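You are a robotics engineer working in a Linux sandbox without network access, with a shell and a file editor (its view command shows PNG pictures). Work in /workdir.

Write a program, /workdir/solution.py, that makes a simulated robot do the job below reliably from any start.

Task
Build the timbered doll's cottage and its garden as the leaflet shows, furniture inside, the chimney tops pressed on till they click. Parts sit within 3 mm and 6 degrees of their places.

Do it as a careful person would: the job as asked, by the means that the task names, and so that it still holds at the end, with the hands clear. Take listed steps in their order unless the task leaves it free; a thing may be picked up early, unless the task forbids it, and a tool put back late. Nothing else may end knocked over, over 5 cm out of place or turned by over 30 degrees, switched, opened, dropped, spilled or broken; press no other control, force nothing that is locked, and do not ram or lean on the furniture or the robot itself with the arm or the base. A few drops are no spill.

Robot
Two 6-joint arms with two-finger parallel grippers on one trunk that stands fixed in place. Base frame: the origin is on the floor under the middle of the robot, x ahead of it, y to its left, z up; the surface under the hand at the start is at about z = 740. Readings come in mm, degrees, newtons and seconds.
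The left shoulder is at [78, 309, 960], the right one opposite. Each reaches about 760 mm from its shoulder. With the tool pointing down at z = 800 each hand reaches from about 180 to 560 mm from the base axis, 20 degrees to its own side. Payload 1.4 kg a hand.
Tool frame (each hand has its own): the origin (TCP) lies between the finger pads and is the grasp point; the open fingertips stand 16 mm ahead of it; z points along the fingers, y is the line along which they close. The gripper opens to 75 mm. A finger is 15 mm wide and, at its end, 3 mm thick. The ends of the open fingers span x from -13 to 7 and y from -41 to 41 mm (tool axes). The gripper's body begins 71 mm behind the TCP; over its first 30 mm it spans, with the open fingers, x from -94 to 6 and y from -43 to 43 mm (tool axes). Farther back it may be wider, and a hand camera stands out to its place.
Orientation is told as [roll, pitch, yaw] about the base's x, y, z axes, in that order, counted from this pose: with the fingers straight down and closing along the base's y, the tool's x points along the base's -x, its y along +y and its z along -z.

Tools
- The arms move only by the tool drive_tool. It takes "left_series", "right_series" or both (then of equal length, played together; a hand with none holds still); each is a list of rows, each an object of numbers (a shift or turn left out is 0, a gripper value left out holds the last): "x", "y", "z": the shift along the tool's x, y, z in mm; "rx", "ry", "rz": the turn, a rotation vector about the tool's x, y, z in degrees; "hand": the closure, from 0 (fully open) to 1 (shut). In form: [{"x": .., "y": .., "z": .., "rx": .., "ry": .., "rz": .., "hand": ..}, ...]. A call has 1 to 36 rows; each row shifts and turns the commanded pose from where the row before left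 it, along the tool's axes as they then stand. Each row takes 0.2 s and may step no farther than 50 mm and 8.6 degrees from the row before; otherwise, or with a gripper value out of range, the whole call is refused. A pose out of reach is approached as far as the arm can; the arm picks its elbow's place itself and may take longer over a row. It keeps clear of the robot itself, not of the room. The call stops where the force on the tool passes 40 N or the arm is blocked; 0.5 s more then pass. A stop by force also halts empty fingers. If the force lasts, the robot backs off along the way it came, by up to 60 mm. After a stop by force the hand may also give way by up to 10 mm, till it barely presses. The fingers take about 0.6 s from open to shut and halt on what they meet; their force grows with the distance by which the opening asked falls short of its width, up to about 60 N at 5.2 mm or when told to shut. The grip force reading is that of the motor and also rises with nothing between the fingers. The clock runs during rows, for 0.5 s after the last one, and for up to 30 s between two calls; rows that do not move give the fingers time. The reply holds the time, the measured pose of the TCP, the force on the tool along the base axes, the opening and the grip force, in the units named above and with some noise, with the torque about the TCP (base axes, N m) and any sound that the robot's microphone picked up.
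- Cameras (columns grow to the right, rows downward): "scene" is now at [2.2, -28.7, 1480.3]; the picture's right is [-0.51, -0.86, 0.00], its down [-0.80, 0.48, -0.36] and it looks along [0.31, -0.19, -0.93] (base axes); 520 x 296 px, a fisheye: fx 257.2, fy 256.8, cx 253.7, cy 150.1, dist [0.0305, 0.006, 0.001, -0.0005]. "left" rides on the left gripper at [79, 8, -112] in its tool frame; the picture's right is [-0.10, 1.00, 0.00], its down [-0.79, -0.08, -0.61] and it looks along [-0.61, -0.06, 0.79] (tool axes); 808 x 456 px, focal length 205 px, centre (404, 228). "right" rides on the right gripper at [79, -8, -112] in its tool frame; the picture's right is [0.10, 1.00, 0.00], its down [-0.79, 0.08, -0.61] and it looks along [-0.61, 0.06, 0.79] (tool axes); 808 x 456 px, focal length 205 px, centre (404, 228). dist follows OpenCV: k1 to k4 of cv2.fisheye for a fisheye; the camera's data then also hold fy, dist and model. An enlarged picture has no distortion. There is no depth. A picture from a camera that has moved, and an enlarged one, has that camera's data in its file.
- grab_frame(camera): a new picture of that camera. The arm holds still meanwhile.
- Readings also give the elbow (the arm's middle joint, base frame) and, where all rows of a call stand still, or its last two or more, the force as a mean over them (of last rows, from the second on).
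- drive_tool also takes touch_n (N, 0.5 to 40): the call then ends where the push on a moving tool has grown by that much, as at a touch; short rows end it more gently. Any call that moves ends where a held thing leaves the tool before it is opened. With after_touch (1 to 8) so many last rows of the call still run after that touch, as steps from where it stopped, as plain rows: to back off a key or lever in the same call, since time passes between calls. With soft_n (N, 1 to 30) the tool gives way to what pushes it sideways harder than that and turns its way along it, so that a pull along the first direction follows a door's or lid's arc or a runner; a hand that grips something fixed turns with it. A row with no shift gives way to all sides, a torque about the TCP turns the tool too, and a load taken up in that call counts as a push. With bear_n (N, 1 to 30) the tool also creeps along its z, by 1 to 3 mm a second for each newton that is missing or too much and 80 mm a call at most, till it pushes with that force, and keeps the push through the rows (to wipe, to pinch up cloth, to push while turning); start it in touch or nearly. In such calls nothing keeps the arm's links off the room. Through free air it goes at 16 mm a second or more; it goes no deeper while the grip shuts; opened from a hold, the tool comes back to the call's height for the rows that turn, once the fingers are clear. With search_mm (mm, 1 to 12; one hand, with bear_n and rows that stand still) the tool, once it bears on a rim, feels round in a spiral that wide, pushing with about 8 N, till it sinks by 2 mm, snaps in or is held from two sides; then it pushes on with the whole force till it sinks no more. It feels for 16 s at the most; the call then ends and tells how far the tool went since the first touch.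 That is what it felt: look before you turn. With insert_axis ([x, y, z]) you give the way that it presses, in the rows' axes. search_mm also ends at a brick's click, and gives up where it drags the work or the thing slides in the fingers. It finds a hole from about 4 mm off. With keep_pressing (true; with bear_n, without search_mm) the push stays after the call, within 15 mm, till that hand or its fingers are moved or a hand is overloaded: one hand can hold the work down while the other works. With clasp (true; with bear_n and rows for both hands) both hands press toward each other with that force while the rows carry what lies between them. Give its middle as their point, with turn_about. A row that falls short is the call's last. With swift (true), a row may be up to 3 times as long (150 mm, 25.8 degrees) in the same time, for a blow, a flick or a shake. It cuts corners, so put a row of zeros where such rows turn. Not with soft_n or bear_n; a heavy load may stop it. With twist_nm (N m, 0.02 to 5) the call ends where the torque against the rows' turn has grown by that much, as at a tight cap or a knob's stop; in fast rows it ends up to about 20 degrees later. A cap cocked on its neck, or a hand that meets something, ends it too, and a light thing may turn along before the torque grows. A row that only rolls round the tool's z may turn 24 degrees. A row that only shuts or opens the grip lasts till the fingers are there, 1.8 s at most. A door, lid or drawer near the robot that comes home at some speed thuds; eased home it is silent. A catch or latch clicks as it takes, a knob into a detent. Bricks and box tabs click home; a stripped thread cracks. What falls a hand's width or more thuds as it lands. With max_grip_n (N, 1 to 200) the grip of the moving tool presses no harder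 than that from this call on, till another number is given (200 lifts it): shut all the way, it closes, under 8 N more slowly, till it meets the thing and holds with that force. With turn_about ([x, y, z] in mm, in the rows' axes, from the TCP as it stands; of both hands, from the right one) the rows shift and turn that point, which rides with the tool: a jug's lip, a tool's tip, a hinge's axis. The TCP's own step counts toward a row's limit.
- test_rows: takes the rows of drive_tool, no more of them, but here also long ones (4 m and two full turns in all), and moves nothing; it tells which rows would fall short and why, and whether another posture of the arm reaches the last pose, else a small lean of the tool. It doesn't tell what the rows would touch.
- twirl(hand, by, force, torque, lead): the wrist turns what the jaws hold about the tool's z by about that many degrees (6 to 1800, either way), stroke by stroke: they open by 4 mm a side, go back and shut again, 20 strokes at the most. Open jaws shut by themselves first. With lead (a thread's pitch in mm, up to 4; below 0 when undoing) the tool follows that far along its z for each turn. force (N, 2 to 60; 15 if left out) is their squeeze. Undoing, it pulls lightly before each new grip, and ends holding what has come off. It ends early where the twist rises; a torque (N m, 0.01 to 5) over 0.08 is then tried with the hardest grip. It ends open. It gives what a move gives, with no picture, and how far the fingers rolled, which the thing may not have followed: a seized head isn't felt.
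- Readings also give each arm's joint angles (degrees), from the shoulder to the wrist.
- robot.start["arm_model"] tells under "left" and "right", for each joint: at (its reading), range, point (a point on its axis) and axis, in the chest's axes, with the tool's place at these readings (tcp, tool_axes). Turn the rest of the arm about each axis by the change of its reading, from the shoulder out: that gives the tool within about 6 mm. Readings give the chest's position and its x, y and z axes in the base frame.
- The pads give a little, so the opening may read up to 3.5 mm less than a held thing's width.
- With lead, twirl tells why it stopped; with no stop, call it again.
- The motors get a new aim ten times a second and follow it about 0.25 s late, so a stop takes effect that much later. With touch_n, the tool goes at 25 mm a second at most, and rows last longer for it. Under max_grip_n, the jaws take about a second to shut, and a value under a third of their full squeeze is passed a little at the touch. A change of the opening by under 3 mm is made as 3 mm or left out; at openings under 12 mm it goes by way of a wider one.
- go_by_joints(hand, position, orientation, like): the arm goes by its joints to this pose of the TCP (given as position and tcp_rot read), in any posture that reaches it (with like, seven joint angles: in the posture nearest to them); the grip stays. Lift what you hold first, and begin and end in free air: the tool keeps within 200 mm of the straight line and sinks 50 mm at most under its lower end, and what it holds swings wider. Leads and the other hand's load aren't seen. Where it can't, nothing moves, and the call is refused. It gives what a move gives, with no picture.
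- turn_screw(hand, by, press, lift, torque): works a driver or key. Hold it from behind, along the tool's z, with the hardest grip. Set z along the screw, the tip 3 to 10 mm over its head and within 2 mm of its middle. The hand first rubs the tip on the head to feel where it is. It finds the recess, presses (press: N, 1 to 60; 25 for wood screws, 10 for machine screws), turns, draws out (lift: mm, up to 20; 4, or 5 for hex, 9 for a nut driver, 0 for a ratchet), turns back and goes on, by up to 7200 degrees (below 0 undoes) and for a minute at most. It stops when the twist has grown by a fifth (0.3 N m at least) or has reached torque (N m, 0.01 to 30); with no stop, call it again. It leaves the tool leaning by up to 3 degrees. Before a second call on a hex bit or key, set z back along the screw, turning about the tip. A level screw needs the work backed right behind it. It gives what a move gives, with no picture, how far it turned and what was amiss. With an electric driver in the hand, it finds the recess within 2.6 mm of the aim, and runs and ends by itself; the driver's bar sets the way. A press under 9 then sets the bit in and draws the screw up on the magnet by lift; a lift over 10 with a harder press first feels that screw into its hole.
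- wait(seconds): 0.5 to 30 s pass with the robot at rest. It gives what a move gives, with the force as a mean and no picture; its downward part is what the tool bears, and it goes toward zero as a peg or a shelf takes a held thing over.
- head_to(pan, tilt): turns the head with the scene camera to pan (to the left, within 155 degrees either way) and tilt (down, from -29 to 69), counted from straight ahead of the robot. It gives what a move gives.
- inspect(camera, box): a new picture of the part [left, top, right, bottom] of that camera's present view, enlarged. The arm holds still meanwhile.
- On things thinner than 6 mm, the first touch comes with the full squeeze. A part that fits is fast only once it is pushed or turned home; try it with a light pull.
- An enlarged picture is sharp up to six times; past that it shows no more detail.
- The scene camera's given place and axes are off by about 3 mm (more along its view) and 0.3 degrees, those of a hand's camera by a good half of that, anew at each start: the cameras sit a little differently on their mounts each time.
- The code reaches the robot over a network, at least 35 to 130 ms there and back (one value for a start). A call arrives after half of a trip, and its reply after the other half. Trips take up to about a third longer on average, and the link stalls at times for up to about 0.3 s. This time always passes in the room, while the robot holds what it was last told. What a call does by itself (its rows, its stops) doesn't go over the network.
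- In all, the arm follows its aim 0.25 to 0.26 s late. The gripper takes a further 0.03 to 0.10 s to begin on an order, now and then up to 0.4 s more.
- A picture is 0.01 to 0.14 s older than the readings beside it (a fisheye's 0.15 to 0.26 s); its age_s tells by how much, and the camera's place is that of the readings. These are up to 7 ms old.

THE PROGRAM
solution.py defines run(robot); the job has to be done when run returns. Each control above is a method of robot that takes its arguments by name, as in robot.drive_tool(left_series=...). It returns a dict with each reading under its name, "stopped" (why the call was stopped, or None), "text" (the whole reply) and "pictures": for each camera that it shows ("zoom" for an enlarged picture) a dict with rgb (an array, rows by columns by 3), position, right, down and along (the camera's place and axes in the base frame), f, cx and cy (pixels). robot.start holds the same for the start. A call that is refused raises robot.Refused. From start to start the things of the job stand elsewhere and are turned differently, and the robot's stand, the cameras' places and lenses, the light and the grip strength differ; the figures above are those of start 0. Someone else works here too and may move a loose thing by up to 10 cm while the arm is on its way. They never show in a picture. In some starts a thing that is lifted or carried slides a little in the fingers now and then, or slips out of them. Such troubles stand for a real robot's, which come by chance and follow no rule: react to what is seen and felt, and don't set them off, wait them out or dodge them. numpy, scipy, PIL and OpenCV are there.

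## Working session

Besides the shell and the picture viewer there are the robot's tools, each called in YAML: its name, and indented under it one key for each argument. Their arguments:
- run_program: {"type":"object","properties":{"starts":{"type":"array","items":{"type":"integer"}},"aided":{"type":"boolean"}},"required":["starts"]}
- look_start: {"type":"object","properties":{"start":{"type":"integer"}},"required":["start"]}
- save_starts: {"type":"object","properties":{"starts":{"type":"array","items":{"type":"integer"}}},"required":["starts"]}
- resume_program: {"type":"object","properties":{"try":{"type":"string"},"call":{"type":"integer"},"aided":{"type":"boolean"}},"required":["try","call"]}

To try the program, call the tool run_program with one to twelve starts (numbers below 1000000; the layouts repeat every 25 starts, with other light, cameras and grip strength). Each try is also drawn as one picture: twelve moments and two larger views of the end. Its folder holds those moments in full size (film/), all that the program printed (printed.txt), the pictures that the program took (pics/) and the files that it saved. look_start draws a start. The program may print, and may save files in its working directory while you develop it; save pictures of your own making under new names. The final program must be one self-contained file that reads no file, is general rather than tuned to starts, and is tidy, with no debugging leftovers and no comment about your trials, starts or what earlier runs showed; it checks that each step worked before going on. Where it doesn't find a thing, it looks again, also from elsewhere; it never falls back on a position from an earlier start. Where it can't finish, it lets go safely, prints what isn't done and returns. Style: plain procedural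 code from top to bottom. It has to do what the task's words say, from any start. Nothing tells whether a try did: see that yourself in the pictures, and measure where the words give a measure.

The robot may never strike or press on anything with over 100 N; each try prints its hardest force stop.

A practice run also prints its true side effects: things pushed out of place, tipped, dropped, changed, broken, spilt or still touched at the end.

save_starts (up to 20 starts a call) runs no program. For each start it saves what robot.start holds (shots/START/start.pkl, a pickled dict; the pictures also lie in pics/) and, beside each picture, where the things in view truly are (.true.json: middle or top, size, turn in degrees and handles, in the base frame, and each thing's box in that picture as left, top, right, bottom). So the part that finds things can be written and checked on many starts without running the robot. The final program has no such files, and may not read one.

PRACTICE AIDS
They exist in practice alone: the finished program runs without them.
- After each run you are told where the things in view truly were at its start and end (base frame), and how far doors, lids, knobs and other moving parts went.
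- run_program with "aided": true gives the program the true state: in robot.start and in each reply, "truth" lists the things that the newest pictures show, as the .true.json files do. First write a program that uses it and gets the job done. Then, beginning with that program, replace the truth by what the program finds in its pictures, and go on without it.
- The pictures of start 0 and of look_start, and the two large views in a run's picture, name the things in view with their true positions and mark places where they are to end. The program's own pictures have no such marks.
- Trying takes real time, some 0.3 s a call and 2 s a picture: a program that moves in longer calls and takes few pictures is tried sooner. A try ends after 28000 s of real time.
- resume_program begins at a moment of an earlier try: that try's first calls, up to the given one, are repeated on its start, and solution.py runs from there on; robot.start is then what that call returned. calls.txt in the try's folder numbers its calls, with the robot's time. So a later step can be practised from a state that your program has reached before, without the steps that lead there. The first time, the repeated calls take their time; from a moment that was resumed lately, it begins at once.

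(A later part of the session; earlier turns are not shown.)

```bash
cd /workdir && for s in 15 4; do echo "=== $s"; awk '/SAVED chimney/{f=1} f' runs/044_start$s/log.txt | head -75 | cut -c1-190; done
```

```text
=== 15
 851 SAVED chimney clock 1541 real 1215 cpu 273
 858        718 q 1.89 shown 1.94 found 0.91 [-227.53  -48.27    6.11] [-0.12  0.99  0.  ] -8
 858        649 q 1.70 shown 1.94 found 0.72 [-229.7   -63.14    6.13] [-0.11 -0.99  0.  ] -8
 858        717 q 1.88 shown 1.94 found 0.79 [-227.54  -48.26    6.13] [-0.17  0.99  0.  ] -8
 858    examined pot 2 (np.float64(0.6185023287072803), np.float64(0.30069153456513803))
 858 pot take left w12.0 tilt 8 lean 0 total 11.1 at [-228.  -48.    6.] then goal tilt 89 lean 0 cost 7.2 sunk 7
 864    last look 0.76 [ 0.63 -0.08  0.22] [-0.34 -0.03 -0.07]
 866    close_on [1.34 1.05 0.42] [-0.26  0.01  0.2 ]
 867    close_on [ 0.24  2.96 -0.71] [0.25 0.33 0.19]
 868    close_on [ 0.94  1.92 -1.04] [0.16 0.24 0.21]
 869    close_on [ 1.52  0.38 -1.22] [0.09 0.17 0.2 ]
 870    grip 10.6 12 58.0
 871 pot goal  tilt 89 lean 0 cost 8.0 sunk 7
 871 SAVED held clock 1589 real 1239 cpu 278
 879    held 0.93 ['0.62', '0.84'] [ 0.35  0.31 -1.31] [-0.6  -0.67  0.03] sd [0.16 0.17 0.14]
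 879    bearer 0.73 [ 0.33 -1.67  0.33] [  0.55   0.05 179.11]
 880    hover 1.70 -0.24
 881    hover 1.30 -1.19
 882    hover 1.53 -3.74
 883    hover 2.10 -3.42
 884    hover 0.77 0.55
 886    held 0.86 ['0.63', '0.95'] [ 0.13 -0.01  0.37] [ 0.12 -0.09 -0.  ] sd [0.15 0.17 0.14]
 886    bearer 0.75 [ 0.42 -1.66  0.36] [  0.19   0.01 179.07]
 886    aligned 0.89 0.88
 887    lowered to 7 errors 2.52 6.65 [-0.3  0.3  4. ]
 889    held 0.71 ['0.62', '0.91'] [-0.1  -0.05  0.46] [0.22 0.35 0.07] sd [0.16 0.18 0.16]
 889    bearer 0.73 [ 0.79 -1.79  0.46] [  0.17  -0.15 179.08]
 889    entered 2.05 7.00
 890    hover 0.68 2.29
 891    hover 1.29 4.07
 892    hover 0.58 0.80
 894    held 0.86 ['0.58', '0.95'] [ 0.24  0.73 -0.85] [ 0.03 -0.3   0.06] sd [0.16 0.16 0.14]
 894    bearer 0.72 [ 0.7  -1.81  0.29] [  0.07  -0.06 178.99]
 894    aligned 0.69 0.13
 895    lowered to 7 errors 1.01 0.57 [-1.   1.   4.7]
 897    held 0.72 ['0.56', '0.65'] [-0.63 -0.08  0.63] [0.19 0.26 0.04] sd [0.18 0.2  0.17]
 897    bearer 0.72 [ 0.59 -1.87  0.28] [  0.6    0.31 178.7 ]
 897    entered 0.29 1.25
 903    placed 0.67 off 1.39 angle 0.76 [ 0.54 -1.81  1.56]
 913    over the pot 0.83 [-0.94 -1.28  0.73] tilt 37
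 914    over the pot 0.83 [ 0.23 -0.46 -1.03] tilt 37
 916    pressed 8 [ 2.13  0.95 -3.14] [ 0.  -0.3  7.9] 0
 917    pressed 11 [  7.29   4.28 -14.83] [0.8 0.8 7.6] 0
 918    pressed 14 [  3.4    2.08 -29.04] [1.5 2.2 4.6] 0
 919    pressed 17 [  0.6    0.41 -39.58] [-0.7  2.1  6.5] 0
 920    pressed 20 [  0.37   1.93 -44.42] [-0.6  2.3  8.3] 0
 921    pressed 23 [  1.87   3.43 -50.8 ] [-1.6  2.5  9.5] 0
 922    pressed 26 [  1.58   3.62 -52.52] [ 0.2  3.6 12.6] 0
 923    pressed 29 [  1.41   4.08 -53.92] [ 2.1  3.6 15.6] 0
 924    pressed 32 [  0.4    3.31 -56.06] [-1.2  3.8 19.6] 0
 925    REPLY right stopped in row 3 (right hand): the arm was blocked (hand on the other arm); the commanded pose is now the measured one ['stopped in row 3 (right hand): the arm was blocke
 925 PRINT pressing the pot: the right arm was stopped: stopped in row 3 (right hand): the arm was blocked (hand on the other arm); the commanded pose is now the measured one
 926    REPLY right None ['heard: thud, thud']
 928    placed 0.09 off 1.16 angle 0.20 [ 0.04 -1.13  0.44]
 935        -159 q -1.00 shown 0.78 found 0.09 [  3.66 -41.14 164.29] [ 0.01 -0.    1.  ] -107
 935    examined pot 2 lost
 936    patch 2555 [  21.54 -161.59   -1.04]
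 937    patch 180 [-156.54 -157.42   -0.  ]
 938        62 q 0.75 shown 0.48 found 0.38 [-152.12 -153.26    5.98] [-0.08  1.    0.  ] -104
 938        57 q 0.60 shown 0.54 found 0.39 [-165.56 -149.34    6.21] [-0.08 -1.    0.  ] -107
 938        56 q 0.65 shown 0.46 found 0.29 [-165.52 -146.46    5.99] [-0.05  1.    0.  ] 55
 938        57 q 0.66 shown 0.46 found 0.26 [-153.13 -155.02    5.99] [-0.05 -1.    0.  ] 56
 938        67 q 0.83 shown 0.40 found 0.35 [-157.74 -153.45    5.72] [-0.12  0.97  0.2 ] 153
 938        59 q 0.67 shown 0.43 found 0.22 [-150.61 -140.69    8.68] [-0.12 -0.97 -0.2 ] 149
 938    patch 163 [ -2.95 -47.44 165.29]
 942    patch 1923 [-49.66 -13.55  14.09]
 943    patch 1408 [   3.   -118.71   11.13]
 944    patch 972 [-29.32  75.03 104.16]
 945    patch 305 [-99.7   54.91  13.5 ]
 946    patch 174 [-99.9  -43.18  13.5 ]
 947    patch 134 [  3.01 -51.6  165.37]
 948    patch 123 [ -40.72 -122.01   12.  ]
 949    patch 112 [-183.29   19.52    0.  ]
 950    patch 86 [-90.96 -55.58  13.99]
 954    patch 2741 [  3.77 -83.97  13.48]
=== 4
 780 SAVED chimney clock 1436 real 1142 cpu 261
 787        688 q 1.94 shown 1.91 found 0.94 [  19.51 -236.43    5.86] [-0.18  0.98 -0.  ] -133
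 787        648 q 1.84 shown 1.93 found 0.75 [   8.58 -226.1     5.83] [-0.19 -0.98  0.  ] -133
 787        695 q 1.96 shown 1.92 found 0.89 [  19.57 -236.46    5.7 ] [-0.34  0.94 -0.  ] -133
 787    examined pot 2 (np.float64(0.30167666258291037), np.float64(0.36708820851785484))
 787 pot take right w12.0 tilt 30 lean 0 total 11.4 at [  20. -236.    6.] then goal tilt 60 lean 0 cost 3.0 sunk 7
 792    last look 0.90 [-0.41  0.52  0.45] [-0.01  0.06  0.05]
 794    close_on [ 4.14 -2.74  0.9 ] [ 0.52 -0.1  -0.08]
 795    close_on [2.59 2.57 0.79] [ 0.54 -0.39 -0.06]
 796    close_on [2.07 1.89 0.6 ] [ 0.39 -0.44  0.27]
 797    close_on [-2.26  0.35 -1.19] [0.04 0.43 0.06]
 798    grip 10.5 12 51.1
 799 pot goal  tilt 60 lean 0 cost 2.9 sunk 7
 799 SAVED held clock 1475 real 1163 cpu 265
 807    held 0.92 ['0.99', '1.00'] [-0.02  1.16 -2.14] [-1.52 -1.08  0.01] sd [0.18 0.27 0.26]
 807    bearer 0.82 [-1.   -0.08  0.76] [ 0.33 -0.11 -0.36]
 808    hover 1.59 -0.84
 809    hover 1.01 1.34
 810    hover 0.28 -1.26
 812    held 0.93 ['0.99', '1.00'] [ 0.16 -0.92 -0.25] [ 0.12 -0.63 -0.05] sd [0.17 0.26 0.25]
 812    bearer 0.84 [-1.21  0.44  0.83] [ 0.46 -0.28 -0.38]
 812    aligned 1.48 -1.60
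 813    hover 0.65 3.25
 814    hover 0.72 -0.81
 815    hover 0.61 2.22
 817    held 0.96 ['0.97', '1.00'] [ 0.18 -0.02  0.71] [-0.31  0.21  0.01] sd [0.15 0.28 0.24]
 817    bearer 0.87 [-1.3   0.71  0.91] [ 0.55 -0.18 -0.43]
 817    aligned 0.86 2.83
 818    lowered to 7 errors 0.67 0.22 [-1.  -2.   3.9]
 820    held 0.81 ['0.98', '1.00'] [ 0.31 -0.35  0.76] [-0.   -0.09  0.13] sd [0.24 0.34 0.45]
 820    bearer 0.89 [-0.72  0.15  0.56] [ 0.46 -0.28 -0.83]
 820    entered 0.33 1.35
 825    placed 0.95 off 1.77 angle 0.79 [-0.26 -0.57  2.27]
 834    over the pot 0.80 [0.38 0.84 2.  ] tilt 23
 835    over the pot 0.80 [ 0.32  0.77 -0.39] tilt 23
 837    pressed 8 [ 1.34  0.31 -3.66] [-3.3 -1.3  6.3] 0
 838    pressed 11 [ 2.49  1.37 -5.05] [ 1.   1.7 11.3] 0
 839    pressed 14 [ 2.97  2.72 -6.1 ] [-1.5  1.8 13. ] 0
 840    REPLY right None ['heard: snap']
 840    pressed 17 [ -5.09  16.92 -41.01] [1.1 4.6 5.9] 1
 844    bearer 0.28 [-0.68 -0.06  0.92] [ 0.44 -0.33 -0.66]
 844 SAVED pot clock 1550 real 1223 cpu 277
 851        751 q 1.97 shown 1.95 found 0.86 [-104.12 -361.2     6.15] [-0.    1.    0.03] 54
 851        703 q 1.85 shown 1.89 found 0.64 [ -92.01 -370.04    6.69] [ 0.01 -1.   -0.03] 54
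 851        750 q 1.97 shown 1.92 found 0.85 [-104.1  -361.2     6.13] [-0.23 -0.97  0.04] -126
 851    examined pot 2 (np.float64(0.7999404276684754), np.float64(1.9391817758434768))
 851 pot take right w12.0 tilt 18 lean 0 total 8.9 at [-104. -361.    6.] then goal tilt 71 lean 0 cost 4.9 sunk 7
 856    last look 0.84 [ 0.13 -0.06 -0.25] [-0.42  0.1  -0.08]
 858    close_on [-0.58  1.7  -0.12] [-0.19 -0.08  0.28]
 859    close_on [ 0.79  1.65 -0.02] [-0.11 -0.33  0.23]
 860    close_on [0.92 1.53 0.24] [ 0.1  -0.2   0.22]
 861    close_on [1.09 1.07 0.18] [ 0.07 -0.22  0.2 ]
 862    grip 10.5 12 51.6
 863 pot goal  tilt 70 lean 0 cost 5.2 sunk 7
 863 SAVED held clock 1588 real 1245 cpu 282
 870    held 0.75 ['0.27', '0.16'] [-0.15 -0.45 -0.57] [-0.19  0.51  0.01] sd [0.18 0.19 0.13]
 870    bearer 0.16 [-0.46 -1.79  2.17] [-0.07 -0.33 -0.92]
 871    hover 1.90 0.79
 872    hover 0.69 0.69
 873    hover 0.86 0.22
 874    hover 1.22 -0.44
 875    hover 0.96 -0.07
 876    hover 1.09 0.59
 878    held 0.72 ['0.61', '0.19'] [ 0.48  0.37 -0.33] [ 0.8   1.45 -0.06] sd [0.35 0.2  0.16]
 878    bearer 0.37 [-0.27 -2.27  0.27] [-0.05 -0.32 -0.43]
 878    aligned 1.13 0.26
 879    hover 0.79 0.65
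 880    hover 0.45 2.14
 884    searched in hand 0.59 -> 0.01 (np.float64(19.306792800502567), np.float64(2.2237012642343426))
 884    held 0.59 ['0.56', '0.16'] [ 0.06 -0.06  0.11] [-0.05  0.12 -0.06] sd [0.29 0.19 0.15]
 884    bearer 0.34 [-0.28 -2.21  0.25] [-0.24 -0.24 -0.78]
 884    aligned 0.48 2.26
 885    lowered to 7 errors 2.69 5.42 [-1.7 -0.5  5.2]
 889    searched in hand 0.52 -> 0.07 (np.float64(29.824044660225688), np.float64(7.854944181918798))
 889    held 0.52 ['0.57', '0.55'] [-1.49 -0.23  1.02] [-0.76 -1.16 -0.04] sd [0.2  0.89 0.22]
```

```bash
cd /workdir && for s in 6 1; do echo "=== $s"; awk '/SAVED chimney/{f=1} f' runs/044_start$s/log.txt | head -90 | cut -c1-190; done
```

```text
=== 6
 749 SAVED chimney clock 1381 real 1153 cpu 263
 756        746 q 2.02 shown 1.89 found 0.75 [-192.41 -102.16    5.69] [-0.17  0.98  0.04] 14
 756        713 q 1.93 shown 1.95 found 0.63 [-188.71 -116.73    6.31] [-0.17 -0.98 -0.04] 14
 756        747 q 2.03 shown 1.89 found 0.71 [-192.4  -102.16    5.68] [-0.1   0.99  0.04] 14
 756    examined pot 2 (np.float64(0.5470186623131014), np.float64(0.16642315070392866))
 756 pot take right w12.0 tilt 28 lean 0 total 9.1 at [-192. -102.    6.] then goal tilt 59 lean 0 cost 4.4 sunk 7
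 761    last look 0.66 [0.07 0.06 0.02] [ 0.11  0.04 -0.13]
 763    close_on [-0.07  1.38  0.48] [-0.29 -0.24  0.34]
 764    close_on [0.96 0.5  0.42] [-0.25 -0.37  0.19]
 765    grip 10.5 12 57.6
 766 pot goal  tilt 59 lean 0 cost 4.4 sunk 7
 766 SAVED held clock 1414 real 1173 cpu 268
 773    held 1.00 ['0.58', '0.92'] [-4.31  1.9  -2.06] [-0.27  1.96 -0.48] sd [0.23 0.19 0.17]
 773    bearer 0.72 [-0.42  5.68  0.52] [  0.03  -0.82 179.6 ]
 774    hover 1.18 -8.57
 775    hover 0.23 -3.18
 776    hover 0.85 5.01
 777    hover 0.24 4.05
 778    hover 0.28 1.40
 781    held 0.92 ['0.59', '0.94'] [0.14 0.02 0.44] [ 0.14 -0.29 -0.04] sd [0.27 0.23 0.18]
 781    bearer 0.70 [-0.6   5.44  0.63] [   0.11    0.92 -178.85]
 781    aligned 0.96 1.71
 782    hover 0.52 1.92
 783    hover 0.04 0.54
 785    held 0.95 ['0.71', '0.94'] [ 0.06 -0.1  -0.13] [0.21 0.25 0.01] sd [0.29 0.21 0.18]
 785    bearer 0.74 [-0.57  5.26  0.69] [   0.05    0.74 -178.69]
 785    aligned 0.10 0.37
 786    lowered to 7 errors 1.30 0.12 [ 0.7 -1.4  3.9]
 790    searched in hand 0.55 -> 0.06 (np.float64(2.4672943266086587), np.float64(6.061179371280254))
 790    held 0.55 ['0.32', '1.00'] [ 0.46  0.13 -0.14] [-0.29  0.22  0.04] sd [1.2  0.63 0.23]
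 790    bearer 0.73 [ 0.14  5.51 -0.26] [  -0.36   -1.99 -178.52]
 790    entered 0.60 1.23
 795    placed 0.69 off 2.57 angle 1.26 [0.43 5.4  1.96]
 804    over the pot 0.82 [-0.17 -0.77 -3.56] tilt 30
 806    pressed 8 [ 1.59  3.07 -3.6 ] [-1.8 -0.8  8.9] 0
 807    pressed 11 [  4.63   8.14 -16.77] [-2.1  1.1  6.5] 0
 808    pressed 14 [  2.86  10.06 -26.07] [0.9 1.8 4.6] 0
 809    pressed 17 [ -4.11  14.93 -40.85] [0.1 4.7 7.4] 0
 810    pressed 20 [ -5.25  17.16 -44.19] [-0.1  4.7  9.6] 0
 811    pressed 23 [ -5.98  16.69 -45.37] [ 0.   4.9 14. ] 0
 812    pressed 26 [ -6.    16.69 -46.07] [ 2.   5.  17.6] 0
 813    pressed 29 [ -6.15  16.36 -46.79] [-2.5  3.2 18.3] 0
 814    pressed 32 [ -7.78  15.55 -49.19] [-1.5  2.8 21.5] 0
 815    pressed 35 [ -7.87  15.34 -50.99] [-1.7  2.5 23.4] 0
 819    placed 0.15 off 1.73 angle 0.80 [-1.12  5.72  0.82]
 826        387 q 1.30 shown 1.64 found 0.91 [ -1.15 -39.05 167.96] [0.34 0.16 0.93] -108
 826        310 q 1.04 shown 1.56 found 0.72 [ -1.96 -33.47 181.87] [ 0.34 -0.16 -0.93] -109
 826        266 q 0.87 shown 1.56 found 0.27 [ -1.11 -36.29 180.8 ] [-0.08 -0.19 -0.98] 160
 826        388 q 1.30 shown 1.61 found 0.93 [ -1.12 -39.04 167.92] [-0.18  0.33  0.93] 162
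 826        388 q 1.29 shown 1.59 found 0.92 [ -1.12 -39.04 167.92] [-0.27 -0.26  0.93] 52
 826        282 q 0.93 shown 1.57 found 0.28 [ -1.33 -35.41 181.16] [-0.2   0.17 -0.97] 52
 826        190 q 0.64 shown 1.61 found 0.21 [ -3.47 -27.83 176.86] [-0.19  0.98 -0.09] 13
 826        138 q 0.46 shown 1.63 found 0.14 [  0.02 -42.31 176.21] [-0.19 -0.98  0.  ] 13
 826        241 q 0.76 shown 1.61 found 0.24 [ -1.68 -34.91 165.86] [0.07 0.05 1.  ] -119
 826    examined pot 2 (np.float64(7.926967298011741), np.float64(20.768252504704268))
 826 pot take right w12.0 tilt 23 lean 0 total 5.8 at [ -1. -39. 168.] then goal tilt 39 lean 0 cost 1.4 sunk 7
 832    last look 0.70 [-0.23  1.49  0.3 ] [0.88 0.11 0.09]
 834    close_on [ 0.34  0.54 -1.73] [-0.16  0.13 -0.34]
 835    close_on [0.79 0.75 2.07] [ 0.1  -0.31 -0.35]
 836    close_on [ 0.39 -0.51 -0.3 ] [-0.17  0.05 -0.21]
 837    grip 10.5 12 58.1
 838 pot goal  tilt 39 lean 0 cost 2.4 sunk 7
 838 SAVED held clock 1532 real 1274 cpu 287
 845    held 0.57 ['0.87', '0.11'] [-0.11 -1.26 -1.67] [-0.94 -1.07 -0.2 ] sd [0.15 0.24 0.19]
 845    bearer 0.08 [-0.99  5.49 -1.76] [  -0.18   -2.19 -178.3 ]
 846    hover 0.80 1.02
 847    hover 1.23 -2.40
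 848    hover 0.63 -2.48
 850    held 0.58 ['0.92', '0.12'] [ 0.04  0.14 -0.11] [-0.12  0.18 -0.42] sd [0.15 0.25 0.19]
 850    bearer 0.07 [-0.45  5.88  0.02] [  -0.15   -2.05 -178.46]
 850    aligned 0.49 -2.58
 851    lowered to 7 errors 2.62 -2.44 [-0.1  0.5  2.1]
 853    held 0.61 ['0.93', '0.24'] [0.2  0.36 0.73] [0.29 0.23 0.  ] sd [0.17 0.28 0.19]
 853    bearer 0.09 [ 0.85  5.49 -0.64] [  -0.27   -2.05 -178.51]
 853    entered 2.97 -1.71
 855    REPLY right None ['heard: thud']
 858    placed 0.10 off 0.57 angle 0.22 [ 0.35  5.7  -0.22]
 866        -400 q -1.62 shown 1.21 found 0.09 [  3.27 -35.13 166.88] [-0.01 -0.02  1.  ] -13
 866    examined pot 2 lost
 867    patch 545 [-37.51  80.67  93.65]
 868        11 q 0.12 shown 0.62 found 0.06 [-25.99  85.12 110.73] [ 0. -0.  1.] 162
 868        -6 q -0.06 shown 0.64 found 0.10 [-25.93  84.62 125.73] [ 0.  0. -1.] 162
 868    patch 146 [  77.68 -185.83   -9.  ]
 869        143 q 1.19 shown 0.70 found 0.50 [  83.23 -161.43    7.28] [-0.42  0.91  0.03] -65
 869        140 q 1.14 shown 0.67 found 0.49 [  69.47 -167.6     7.81] [-0.42 -0.91  0.01] -64
 869        127 q 1.13 shown 0.56 found 0.10 [  74.66 -172.27    4.13] [-0.37  0.91  0.21] 146
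 869        125 q 1.06 shown 0.57 found 0.11 [  81.21 -159.72    7.25] [-0.37 -0.91 -0.2 ] 147
 869    found pot [  83.23 -161.43    7.28] [-0.42  0.91  0.03] -65
 876        417 q 1.53 shown 1.45 found 0.73 [  73.48 -180.57   -3.14] [-0.31  0.95  0.04] 116
 876        377 q 1.39 shown 1.41 found 0.54 [  86.85 -173.82   -2.52] [-0.31 -0.95 -0.04] 116
=== 1
 689 SAVED chimney clock 1323 real 1029 cpu 238
 696        555 q 1.55 shown 1.85 found 0.67 [-269.06  -45.12   -2.18] [-0.16  0.99  0.01] 140
 696        508 q 1.42 shown 1.94 found 0.52 [-259.5   -33.52   -1.97] [-0.16 -0.99 -0.01] 140
 696        550 q 1.54 shown 1.90 found 0.67 [-269.02  -45.1    -2.03] [0.15 0.99 0.01] 141
 696    examined pot 2 (np.float64(2.196372254392242), np.float64(0.2311838155519868))
 696 pot take right w15.0 tilt 6 lean 0 total 18.6 at [-269.  -45.   -2.] then table tilt 6 lean 0 cost 0.0 sunk None
 702    last look 0.71 [-0.34 -1.02 -0.  ] [-0.02  0.02 -0.02]
 704    close_on [-1.22 -0.24 -1.65] [-0.04  0.13  0.02]
 705    close_on [-0.32 -0.86 -1.23] [-0.3   0.13  0.02]
 706    close_on [ 1.05  0.35 -1.3 ] [ 0.04 -0.16 -0.  ]
 707    grip 14.0 15 52.9
 708 pot table  tilt 6 lean 0 cost 0.0 sunk None
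 708 SAVED held clock 1370 real 1054 cpu 245
 712    held 0.95 ['0.75'] [ 0.32  1.07 -2.93] [ 1.29 -0.21  0.1 ] sd [0.27 0.54 1.03]
 724        726 q 1.91 shown 1.90 found 0.83 [-169.91 -132.07    4.93] [-0.28  0.96  0.04] -118
 724        666 q 1.74 shown 1.95 found 0.55 [-183.29 -125.2     5.46] [-0.29 -0.96 -0.04] -118
 724        728 q 1.91 shown 1.90 found 0.59 [-169.95 -132.14    4.86] [-0.99  0.1   0.04] -139
 724    examined pot 2 (np.float64(1.5286215900728792), np.float64(2.216044571668182))
 724 pot take right w12.0 tilt 28 lean 0 total 9.1 at [-170. -132.    5.] then goal tilt 59 lean 0 cost 4.4 sunk 7
 729    last look 0.75 [-0.01  0.21  0.02] [ 0.08  0.2  -0.09]
 731    close_on [-0.76 -0.14 -0.19] [ 0.02  0.22 -0.49]
 732    grip 10.6 12 52.9
 733 pot goal  tilt 59 lean 0 cost 6.2 sunk 7
 733 SAVED held clock 1416 real 1082 cpu 251
 741    held 0.64 ['0.67', '0.55'] [ 0.73  0.44 -0.04] [-0.81 -0.03 -0.01] sd [0.29 0.41 0.17]
 741    bearer 0.53 [ 2.47  1.03 -0.01] [  -0.69   -0.34 -179.58]
 742    hover 0.17 -0.07
 746    searched in hand 0.56 -> 0.02 (np.float64(8.164244031101752), np.float64(21.692736829445337))
 746    held 0.56 ['0.60', '0.41'] [ 0.26 -0.15  0.27] [-0.61 -0.05 -0.73] sd [0.31 0.49 0.18]
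 746    bearer 0.58 [ 2.69  1.06 -0.  ] [  -0.37   -0.3  -179.48]
 746    aligned 0.16 0.19
 747    lowered to 7 errors 1.06 0.19 [-0.2 -0.9  4.6]
 751    searched in hand 0.27 -> 0.07 (np.float64(5.57738030955898), np.float64(70.51497965208227))
 751    held 0.27 ['0.55', '0.45'] [ 2.08 -2.31 -0.31] [ 1.22 -0.17  0.85] sd [0.28 0.34 0.2 ]
 751 PRINT advance: the pot cannot be made out in the hand
 752 pot goal  tilt 60 lean 0 cost 7.0 sunk 7
 752 SAVED held clock 1446 real 1118 cpu 258
 758    searched in hand 0.58 -> 0.05 (np.float64(17.959207682578025), np.float64(1.6265823281380025))
 758    held 0.58 ['0.83', '0.26'] [ 0.11 -0.42 -0.19] [ 0.36 -0.45 -0.08] sd [0.3  0.44 0.18]
 758    bearer 0.50 [ 2.92  1.5  -0.08] [  0.69  -0.43 178.47]
 759    hover 0.81 -0.60
 760    hover 0.76 -1.13
 761    hover 0.76 0.87
 762    hover 0.57 0.43
 766    searched in hand 0.54 -> 0.09 (np.float64(0.574153908335071), np.float64(11.714414706142623))
 766    held 0.54 ['0.73', '0.48'] [-0.12 -0.05  0.03] [-0.53  0.39  0.01] sd [0.35 0.58 0.19]
 766    bearer 0.64 [ 3.02  1.38 -0.08] [  0.29  -0.26 178.14]
 766    aligned 0.50 0.49
 767    lowered to 7 errors 1.37 -0.17 [-1.6 -0.6  5. ]
 771    searched in hand 0.35 -> 0.10 (np.float64(10.166178637664906), np.float64(83.84126368121602))
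 771    held 0.35 ['0.41', '0.24'] [ 1.6  -1.32 -0.22] [ 2.13  0.89 -0.09] sd [0.33 0.54 0.21]
 771    bearer 0.34 [ 4.28  2.25 -0.64] [  0.34   0.34 178.34]
 771    entered 2.59 -0.40
 777    placed 0.62 off 2.05 angle 0.59 [2.5  2.05 1.61]
 787    over the pot 0.78 [0.42 0.03 2.58] tilt 30
 789    pressed 8 [ 0.06 -0.63 -4.85] [-2.5  1.7  5.8] 0
 790    pressed 11 [ 1.95 -0.68 -6.64] [ 1.2 -1.2 12.9] 0
 791    pressed 14 [ 2.07 -0.72 -8.73] [ 0.6 -0.6 15.4] 0
 792    pressed 17 [  1.35  -0.55 -10.73] [-0.6  0.  17.3] 0
 793    pressed 20 [  0.44  -0.35 -11.83] [-1.5  0.6 19. ] 0
 794    pressed 23 [ -0.09  -0.3  -13.16] [-4.9  1.9 20.3] 0
 795    pressed 26 [ -1.03   0.04 -17.59] [-4.1  2.4 22.3] 0
 796    REPLY left stopped in row 3 (left hand): the force on the tool passed its limit at 40 N (the readings are from after the stop); the commanded pose is now the measured one ['stopped i
 796 PRINT pressing the pot: the left arm was stopped: stopped in row 3 (left hand): the force on the tool passed its limit at 40 N (the readings are from after the stop); the commanded pose
 799    placed 0.13 off 0.38 angle 0.13 [ 3.41  1.05 -0.34]
 806        -7 q -0.23 shown 0.15 found 0.05 [  5.93 -24.51 181.87] [-0.09  0.96 -0.27] -26
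 806        -6 q -0.19 shown 0.15 found 0.06 [ -0.89 -37.57 177.91] [-0.09 -0.96  0.28] -26
 806        -194 q -1.00 shown 0.96 found 0.07 [  2.83 -36.77 164.59] [-0.  0.  1.] -59
 806    examined pot 2 lost
 807    patch 2023 [  2.79 -83.14  13.52]
 808    patch 244 [-52.49 -64.38  23.32]
 809    patch 206 [-52.63 -32.25  22.19]
 810    patch 72 [ -87.84 -126.01    4.5 ]
 814    patch 1329 [-52.83 -29.26  13.51]
 815    patch 988 [  20.69 -113.25   13.13]
 816    patch 676 [-137.67 -118.2     0.  ]
 817        145 q 0.74 shown 0.95 found 0.19 [-136.59 -106.63    8.84] [ 0.    0.98 -0.21] 10
 817        121 q 0.61 shown 0.97 found 0.18 [-134.15 -121.03    5.8 ] [-0.   -0.98  0.21] 8
 817        128 q 0.67 shown 0.96 found 0.33 [-129.64 -106.1     7.86] [-0.15  0.98 -0.14] -60
 817        115 q 0.61 shown 0.94 found 0.24 [-142.9  -113.67    5.82] [-0.15 -0.98  0.12] -59
 817        150 q 0.80 shown 0.95 found 0.24 [-135.96 -116.47   15.98] [-0.39 -0.04 -0.92] -77
 817        105 q 0.56 shown 0.94 found 0.23 [-136.8  -110.49    2.3 ] [-0.4   0.04  0.92] -77
 817    patch 294 [-40.84  77.44  91.01]
 818    patch 279 [  2.01 -51.28 165.53]
 819    patch 278 [-143.52  -97.04    0.14]
 820    patch 172 [ -33.67 -103.31   13.5 ]
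 821    patch 124 [-45.33 -83.13  20.71]
 822    patch 99 [-44.99  35.5   13.5 ]
 827    patch 448 [-138.84 -116.54    0.  ]
 828        90 q 0.71 shown 0.71 found 0.31 [-145.84 -118.67    6.  ] [-0.33  0.94 -0.  ] 121
```

```bash
cd /workdir && grep -l "heard: snap" runs/*/log.txt; grep -B3 -A1 "heard: snap" runs/04[04]*/log.txt runs/03*/log.txt | cut -c1-150 | grep -v "^--" | tail -70; grep -B6 "blocked" runs/02[6-9]*/log.txt runs/03[0-5]*/log.txt | cut -c1-200 | head -60
```

```text
runs/034_start10/log.txt
runs/034_start3/log.txt
runs/034_start5/log.txt
runs/038_start1/log.txt
runs/038_start14/log.txt
runs/044_start11/log.txt
runs/044_start14/log.txt
runs/044_start4/log.txt
runs/044_start11/log.txt- 775    placed 0.70 off 1.56 angle 0.21 [-0.95  1.02  1.69]
runs/044_start11/log.txt- 785    over the pot 0.85 [-0.2   0.1   1.29] tilt 23
runs/044_start11/log.txt- 787    pressed 8 [ 1.32  1.05 -2.87] [-2.4 -1.   6.8] 0
runs/044_start11/log.txt: 788    REPLY right None ['heard: snap']
runs/044_start11/log.txt- 788    pressed 11 [ 1.77  1.74 -4.54] [-2.4 -0.7  9.4] 1
runs/044_start11/log.txt- 833    placed 0.61 off 1.73 angle 0.55 [-0.49  1.71  1.5 ]
runs/044_start11/log.txt- 844    over the pot 0.78 [-0.14 -0.32  5.82] tilt 23
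runs/044_start11/log.txt- 846    pressed 8 [-0.08  0.55 -3.17] [ 1.  -0.7  9.4] 1
runs/044_start11/log.txt: 847    REPLY right None ['heard: snap']
runs/044_start11/log.txt- 847    pressed 11 [-0.29  0.26 -4.95] [-3.5 -2.   9.1] 2
runs/044_start14/log.txt- 828    pressed 11 [-1.46 -0.91 -3.87] [-2.6 -0.9  8.1] 0
runs/044_start14/log.txt- 829    pressed 14 [-1.37 -0.77 -4.34] [ 1.2 -0.2 14.2] 0
runs/044_start14/log.txt- 830    pressed 17 [-1.23 -0.83 -4.97] [ 1.2  1.3 16.8] 0
runs/044_start14/log.txt: 831    REPLY right None ['heard: snap']
runs/044_start14/log.txt- 831    pressed 20 [-1.38 -1.08 -6.13] [-0.4  0.5 17.1] 1
runs/044_start14/log.txt- 985    placed 0.90 off 1.65 angle 0.70 [-0.01 -1.79  1.38]
runs/044_start14/log.txt- 997    over the pot 0.79 [-0.34  0.43 -0.16] tilt 9
runs/044_start14/log.txt- 999    pressed 8 [-0.14 -1.5  -3.21] [ 2.1  0.4 11.6] 1
runs/044_start14/log.txt:1000    REPLY right None ['heard: snap']
runs/044_start14/log.txt-1000    pressed 11 [-0.68 -2.11 -4.64] [-0.2 -0.5 11.8] 2
runs/044_start4/log.txt- 837    pressed 8 [ 1.34  0.31 -3.66] [-3.3 -1.3  6.3] 0
runs/044_start4/log.txt- 838    pressed 11 [ 2.49  1.37 -5.05] [ 1.   1.7 11.3] 0
runs/044_start4/log.txt- 839    pressed 14 [ 2.97  2.72 -6.1 ] [-1.5  1.8 13. ] 0
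runs/044_start4/log.txt: 840    REPLY right None ['heard: snap']
runs/044_start4/log.txt- 840    pressed 17 [ -5.09  16.92 -41.01] [1.1 4.6 5.9] 1
runs/034_start10/log.txt- 972    entered 0.12 1.24
runs/034_start10/log.txt- 973    pushed 8 errors 1.20 -1.16 [-0.6  1.3  8. ] 0
runs/034_start10/log.txt- 974    pushed 13 errors 1.93 -4.01 [-2.1  1.4 12.7] 0
runs/034_start10/log.txt: 975    REPLY left stopped in row 3 (left hand): the arm was blocked; the commanded pose is now the measured one ['heard: sna
runs/034_start10/log.txt- 975    MISHAP the left arm was stopped: stopped in row 3 (left hand): the arm was blocked; the commanded pose is now the mea
runs/034_start3/log.txt- 797    pushed 8 errors 2.29 0.45 [-1.4 -0.5  7.7] 0
runs/034_start3/log.txt- 798    REPLY right None ['stops so far: 1']
runs/034_start3/log.txt- 798    pushed 13 errors 3.19 -1.67 [-0.3  0.5  9.9] 0
runs/034_start3/log.txt: 799    REPLY right stopped in row 3 (right hand): the arm was blocked; the commanded pose is now the measured one ['heard: sn
runs/034_start3/log.txt- 799    MISHAP the right arm was stopped: stopped in row 3 (right hand): the arm was blocked; the commanded pose is now the me
runs/034_start5/log.txt- 715    entered 0.45 1.58
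runs/034_start5/log.txt- 716    pushed 8 errors 0.41 -0.18 [-0.2 -1.1  6.7] 0
runs/034_start5/log.txt- 717    pushed 13 errors 0.93 -1.98 [-0.1 -0.5 11. ] 0
runs/034_start5/log.txt: 718    REPLY right None ['heard: snap']
runs/034_start5/log.txt- 718    pushed 18 errors 0.48 -4.86 [ 0.2  0.  12.7] 0
runs/038_start1/log.txt-1108    pressed 20 [ -0.4   -0.38 -11.7 ] [-4.7  2.8 16.6] 0
runs/038_start1/log.txt-1109    pressed 23 [ -0.67  -0.45 -13.19] [-4.7  1.6 21.2] 0
runs/038_start1/log.txt-1110    pressed 26 [ -1.27   0.01 -15.48] [-4.1  1.8 23.4] 0
runs/038_start1/log.txt:1111    REPLY left None ['heard: snap']
runs/038_start1/log.txt-1111    pressed 29 [ -2.47   1.27 -22.51] [-3.5  2.4 24.6] 1
runs/038_start14/log.txt-1101    over the pot 0.48 [ 0.04 -0.32  2.22] tilt 9
runs/038_start14/log.txt-1103    pressed 8 [-1.53 -1.81 -3.12] [0.6 0.  8.4] 0
runs/038_start14/log.txt-1104    pressed 11 [-2.61 -2.85 -4.09] [-0.8 -0.8 10.4] 0
runs/038_start14/log.txt:1105    REPLY right None ['heard: snap']
runs/038_start14/log.txt-1105    pressed 14 [ -8.11 -11.49 -25.17] [-0.9 -0.2  1.1] 1
runs/034_start10/log.txt- 970    lowered to 7 errors 0.83 -0.48 [-3.   2.8  4.5]
runs/034_start10/log.txt- 972    held 0.39 ['0.00', '0.77'] [0.26 0.29 1.38] [-0.09 -0.06 -0.02] sd [0.23 0.54 0.22]
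runs/034_start10/log.txt- 972    bearer 0.51 [ 0.38  1.33 -0.25] [  0.01   0.6  178.57]
runs/034_start10/log.txt- 972    entered 0.12 1.24
runs/034_start10/log.txt- 973    pushed 8 errors 1.20 -1.16 [-0.6  1.3  8. ] 0
runs/034_start10/log.txt- 974    pushed 13 errors 1.93 -4.01 [-2.1  1.4 12.7] 0
runs/034_start10/log.txt: 975    REPLY left stopped in row 3 (left hand): the arm was blocked; the commanded pose is now the measured one ['heard: snap', 'stops so far: 1', 'stopped in row 3 (left han
runs/034_start10/log.txt: 975    MISHAP the left arm was stopped: stopped in row 3 (left hand): the arm was blocked; the commanded pose is now the measured one
--
runs/034_start10/log.txt- 990    bearer 0.29 [-0.37  1.05 -0.2 ] [ -0.13   0.37 178.1 ]
runs/034_start10/log.txt- 990    entered 0.92 -0.72
runs/034_start10/log.txt- 991    REPLY left None ['stops so far: 1']
runs/034_start10/log.txt- 991    pushed 8 errors 1.10 -2.95 [-1.   0.6  7.2] 0
runs/034_start10/log.txt- 992    REPLY left None ['stops so far: 1']
runs/034_start10/log.txt- 992    pushed 13 errors 0.96 -5.21 [-1.5  0.9 10.6] 0
runs/034_start10/log.txt: 993    REPLY left stopped in row 3 (left hand): the arm was blocked; the commanded pose is now the measured one ['stops so far: 2', 'stopped in row 3 (left hand): the arm was
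runs/034_start10/log.txt: 993    MISHAP the left arm was stopped: stopped in row 3 (left hand): the arm was blocked; the commanded pose is now the measured one
--
runs/034_start10/log.txt-1131    bearer 0.36 [-0.    1.34 -1.28] [ -0.54   0.4  177.79]
runs/034_start10/log.txt-1131    entered 0.28 -0.94
runs/034_start10/log.txt-1132    REPLY left None ['stops so far: 2']
runs/034_start10/log.txt-1132    pushed 8 errors 0.68 -3.17 [-2.1  1.6  7.9] 0
runs/034_start10/log.txt-1133    REPLY left None ['stops so far: 2']
runs/034_start10/log.txt-1133    pushed 13 errors 1.26 -5.86 [-1.5  1.5 12.1] 0
runs/034_start10/log.txt:1134    REPLY left stopped in row 3 (left hand): the arm was blocked; the commanded pose is now the measured one ['stops so far: 3', 'stopped in row 3 (left hand): the arm was
runs/034_start10/log.txt:1134    MISHAP the left arm was stopped: stopped in row 3 (left hand): the arm was blocked; the commanded pose is now the measured one
--
runs/034_start10/log.txt-1152    bearer 0.37 [-0.35  1.81 -0.89] [ -0.63   0.45 177.7 ]
runs/034_start10/log.txt-1152    entered 0.46 -0.45
runs/034_start10/log.txt-1153    REPLY left None ['stops so far: 3']
runs/034_start10/log.txt-1153    pushed 8 errors 0.10 -2.97 [-1.2  0.9  8.4] 0
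runs/034_start10/log.txt-1154    REPLY left None ['stops so far: 3']
runs/034_start10/log.txt-1154    pushed 13 errors 0.63 -5.75 [-0.8  0.8 11. ] 0
runs/034_start10/log.txt:1155    REPLY left stopped in row 3 (left hand): the arm was blocked; the commanded pose is now the measured one ['stops so far: 4', 'stopped in row 3 (left hand): the arm was
runs/034_start10/log.txt:1155    MISHAP the left arm was stopped: stopped in row 3 (left hand): the arm was blocked; the commanded pose is now the measured one
--
runs/034_start10/log.txt-1172    lowered to 7 errors 0.13 -1.40 [ 0.  -1.5  3.9]
runs/034_start10/log.txt-1174    held 0.42 ['0.00', '1.00'] [-0.5   0.38  1.04] [-0.24 -0.22 -0.02] sd [0.24 0.44 0.22]
runs/034_start10/log.txt-1174    bearer 0.35 [-0.88  0.84 -0.07] [ -0.29   0.33 177.9 ]
runs/034_start10/log.txt-1174    entered 0.69 -0.36
runs/034_start10/log.txt-1175    REPLY left None ['stops so far: 4']
runs/034_start10/log.txt-1175    pushed 8 errors 0.41 -2.80 [-0.8  1.4  7.8] 0
runs/034_start10/log.txt:1176    REPLY left stopped in row 3 (left hand): the arm was blocked; the commanded pose is now the measured one ['stops so far: 5', 'stopped in row 3 (left hand): the arm was
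runs/034_start10/log.txt:1176    MISHAP the left arm was stopped: stopped in row 3 (left hand): the arm was blocked; the commanded pose is now the measured one
--
runs/034_start10/log.txt-1199    searched in hand 0.42 -> 0.07 (np.float64(1.2420796596298678), np.float64(43.70691980439445))
runs/034_start10/log.txt-1199    held 0.42 ['0.00', '0.90'] [0.35 0.63 1.24] [-0.35 -0.23 -0.02] sd [0.24 0.46 0.21]
runs/034_start10/log.txt-1199    bearer 0.40 [ 0.23  1.95 -0.74] [ -0.57   0.49 178.11]
runs/034_start10/log.txt-1199    entered 0.82 0.36
runs/034_start10/log.txt-1200    REPLY left None ['stops so far: 5']
runs/034_start10/log.txt-1200    pushed 8 errors 0.94 -2.15 [-1.2  0.6  8.6] 0
runs/034_start10/log.txt:1201    REPLY left stopped in row 3 (left hand): the arm was blocked; the commanded pose is now the measured one ['stops so far: 6', 'stopped in row 3 (left hand): the arm was
runs/034_start10/log.txt:1201    MISHAP the left arm was stopped: stopped in row 3 (left hand): the arm was blocked; the commanded pose is now the measured one
--
runs/034_start3/log.txt- 772    held 0.35 ['0.00', '0.95'] [ 0.13 -0.14  0.88] [ 0.09  0.01 -0.01] sd [0.26 0.39 0.25]
runs/034_start3/log.txt- 772    bearer 0.36 [ 1.63 -1.7  -0.98] [   0.29    0.68 -179.99]
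runs/034_start3/log.txt- 772    entered 0.62 1.14
runs/034_start3/log.txt- 773    pushed 8 errors 2.41 -0.54 [-0.9 -0.9  8.4] 0
runs/034_start3/log.txt- 774    pushed 13 errors 2.82 -2.58 [-0.6 -0.5 12.2] 0
runs/034_start3/log.txt- 775    pushed 18 errors 3.46 -5.36 [-3.4 -2.5 15.9] 0
```

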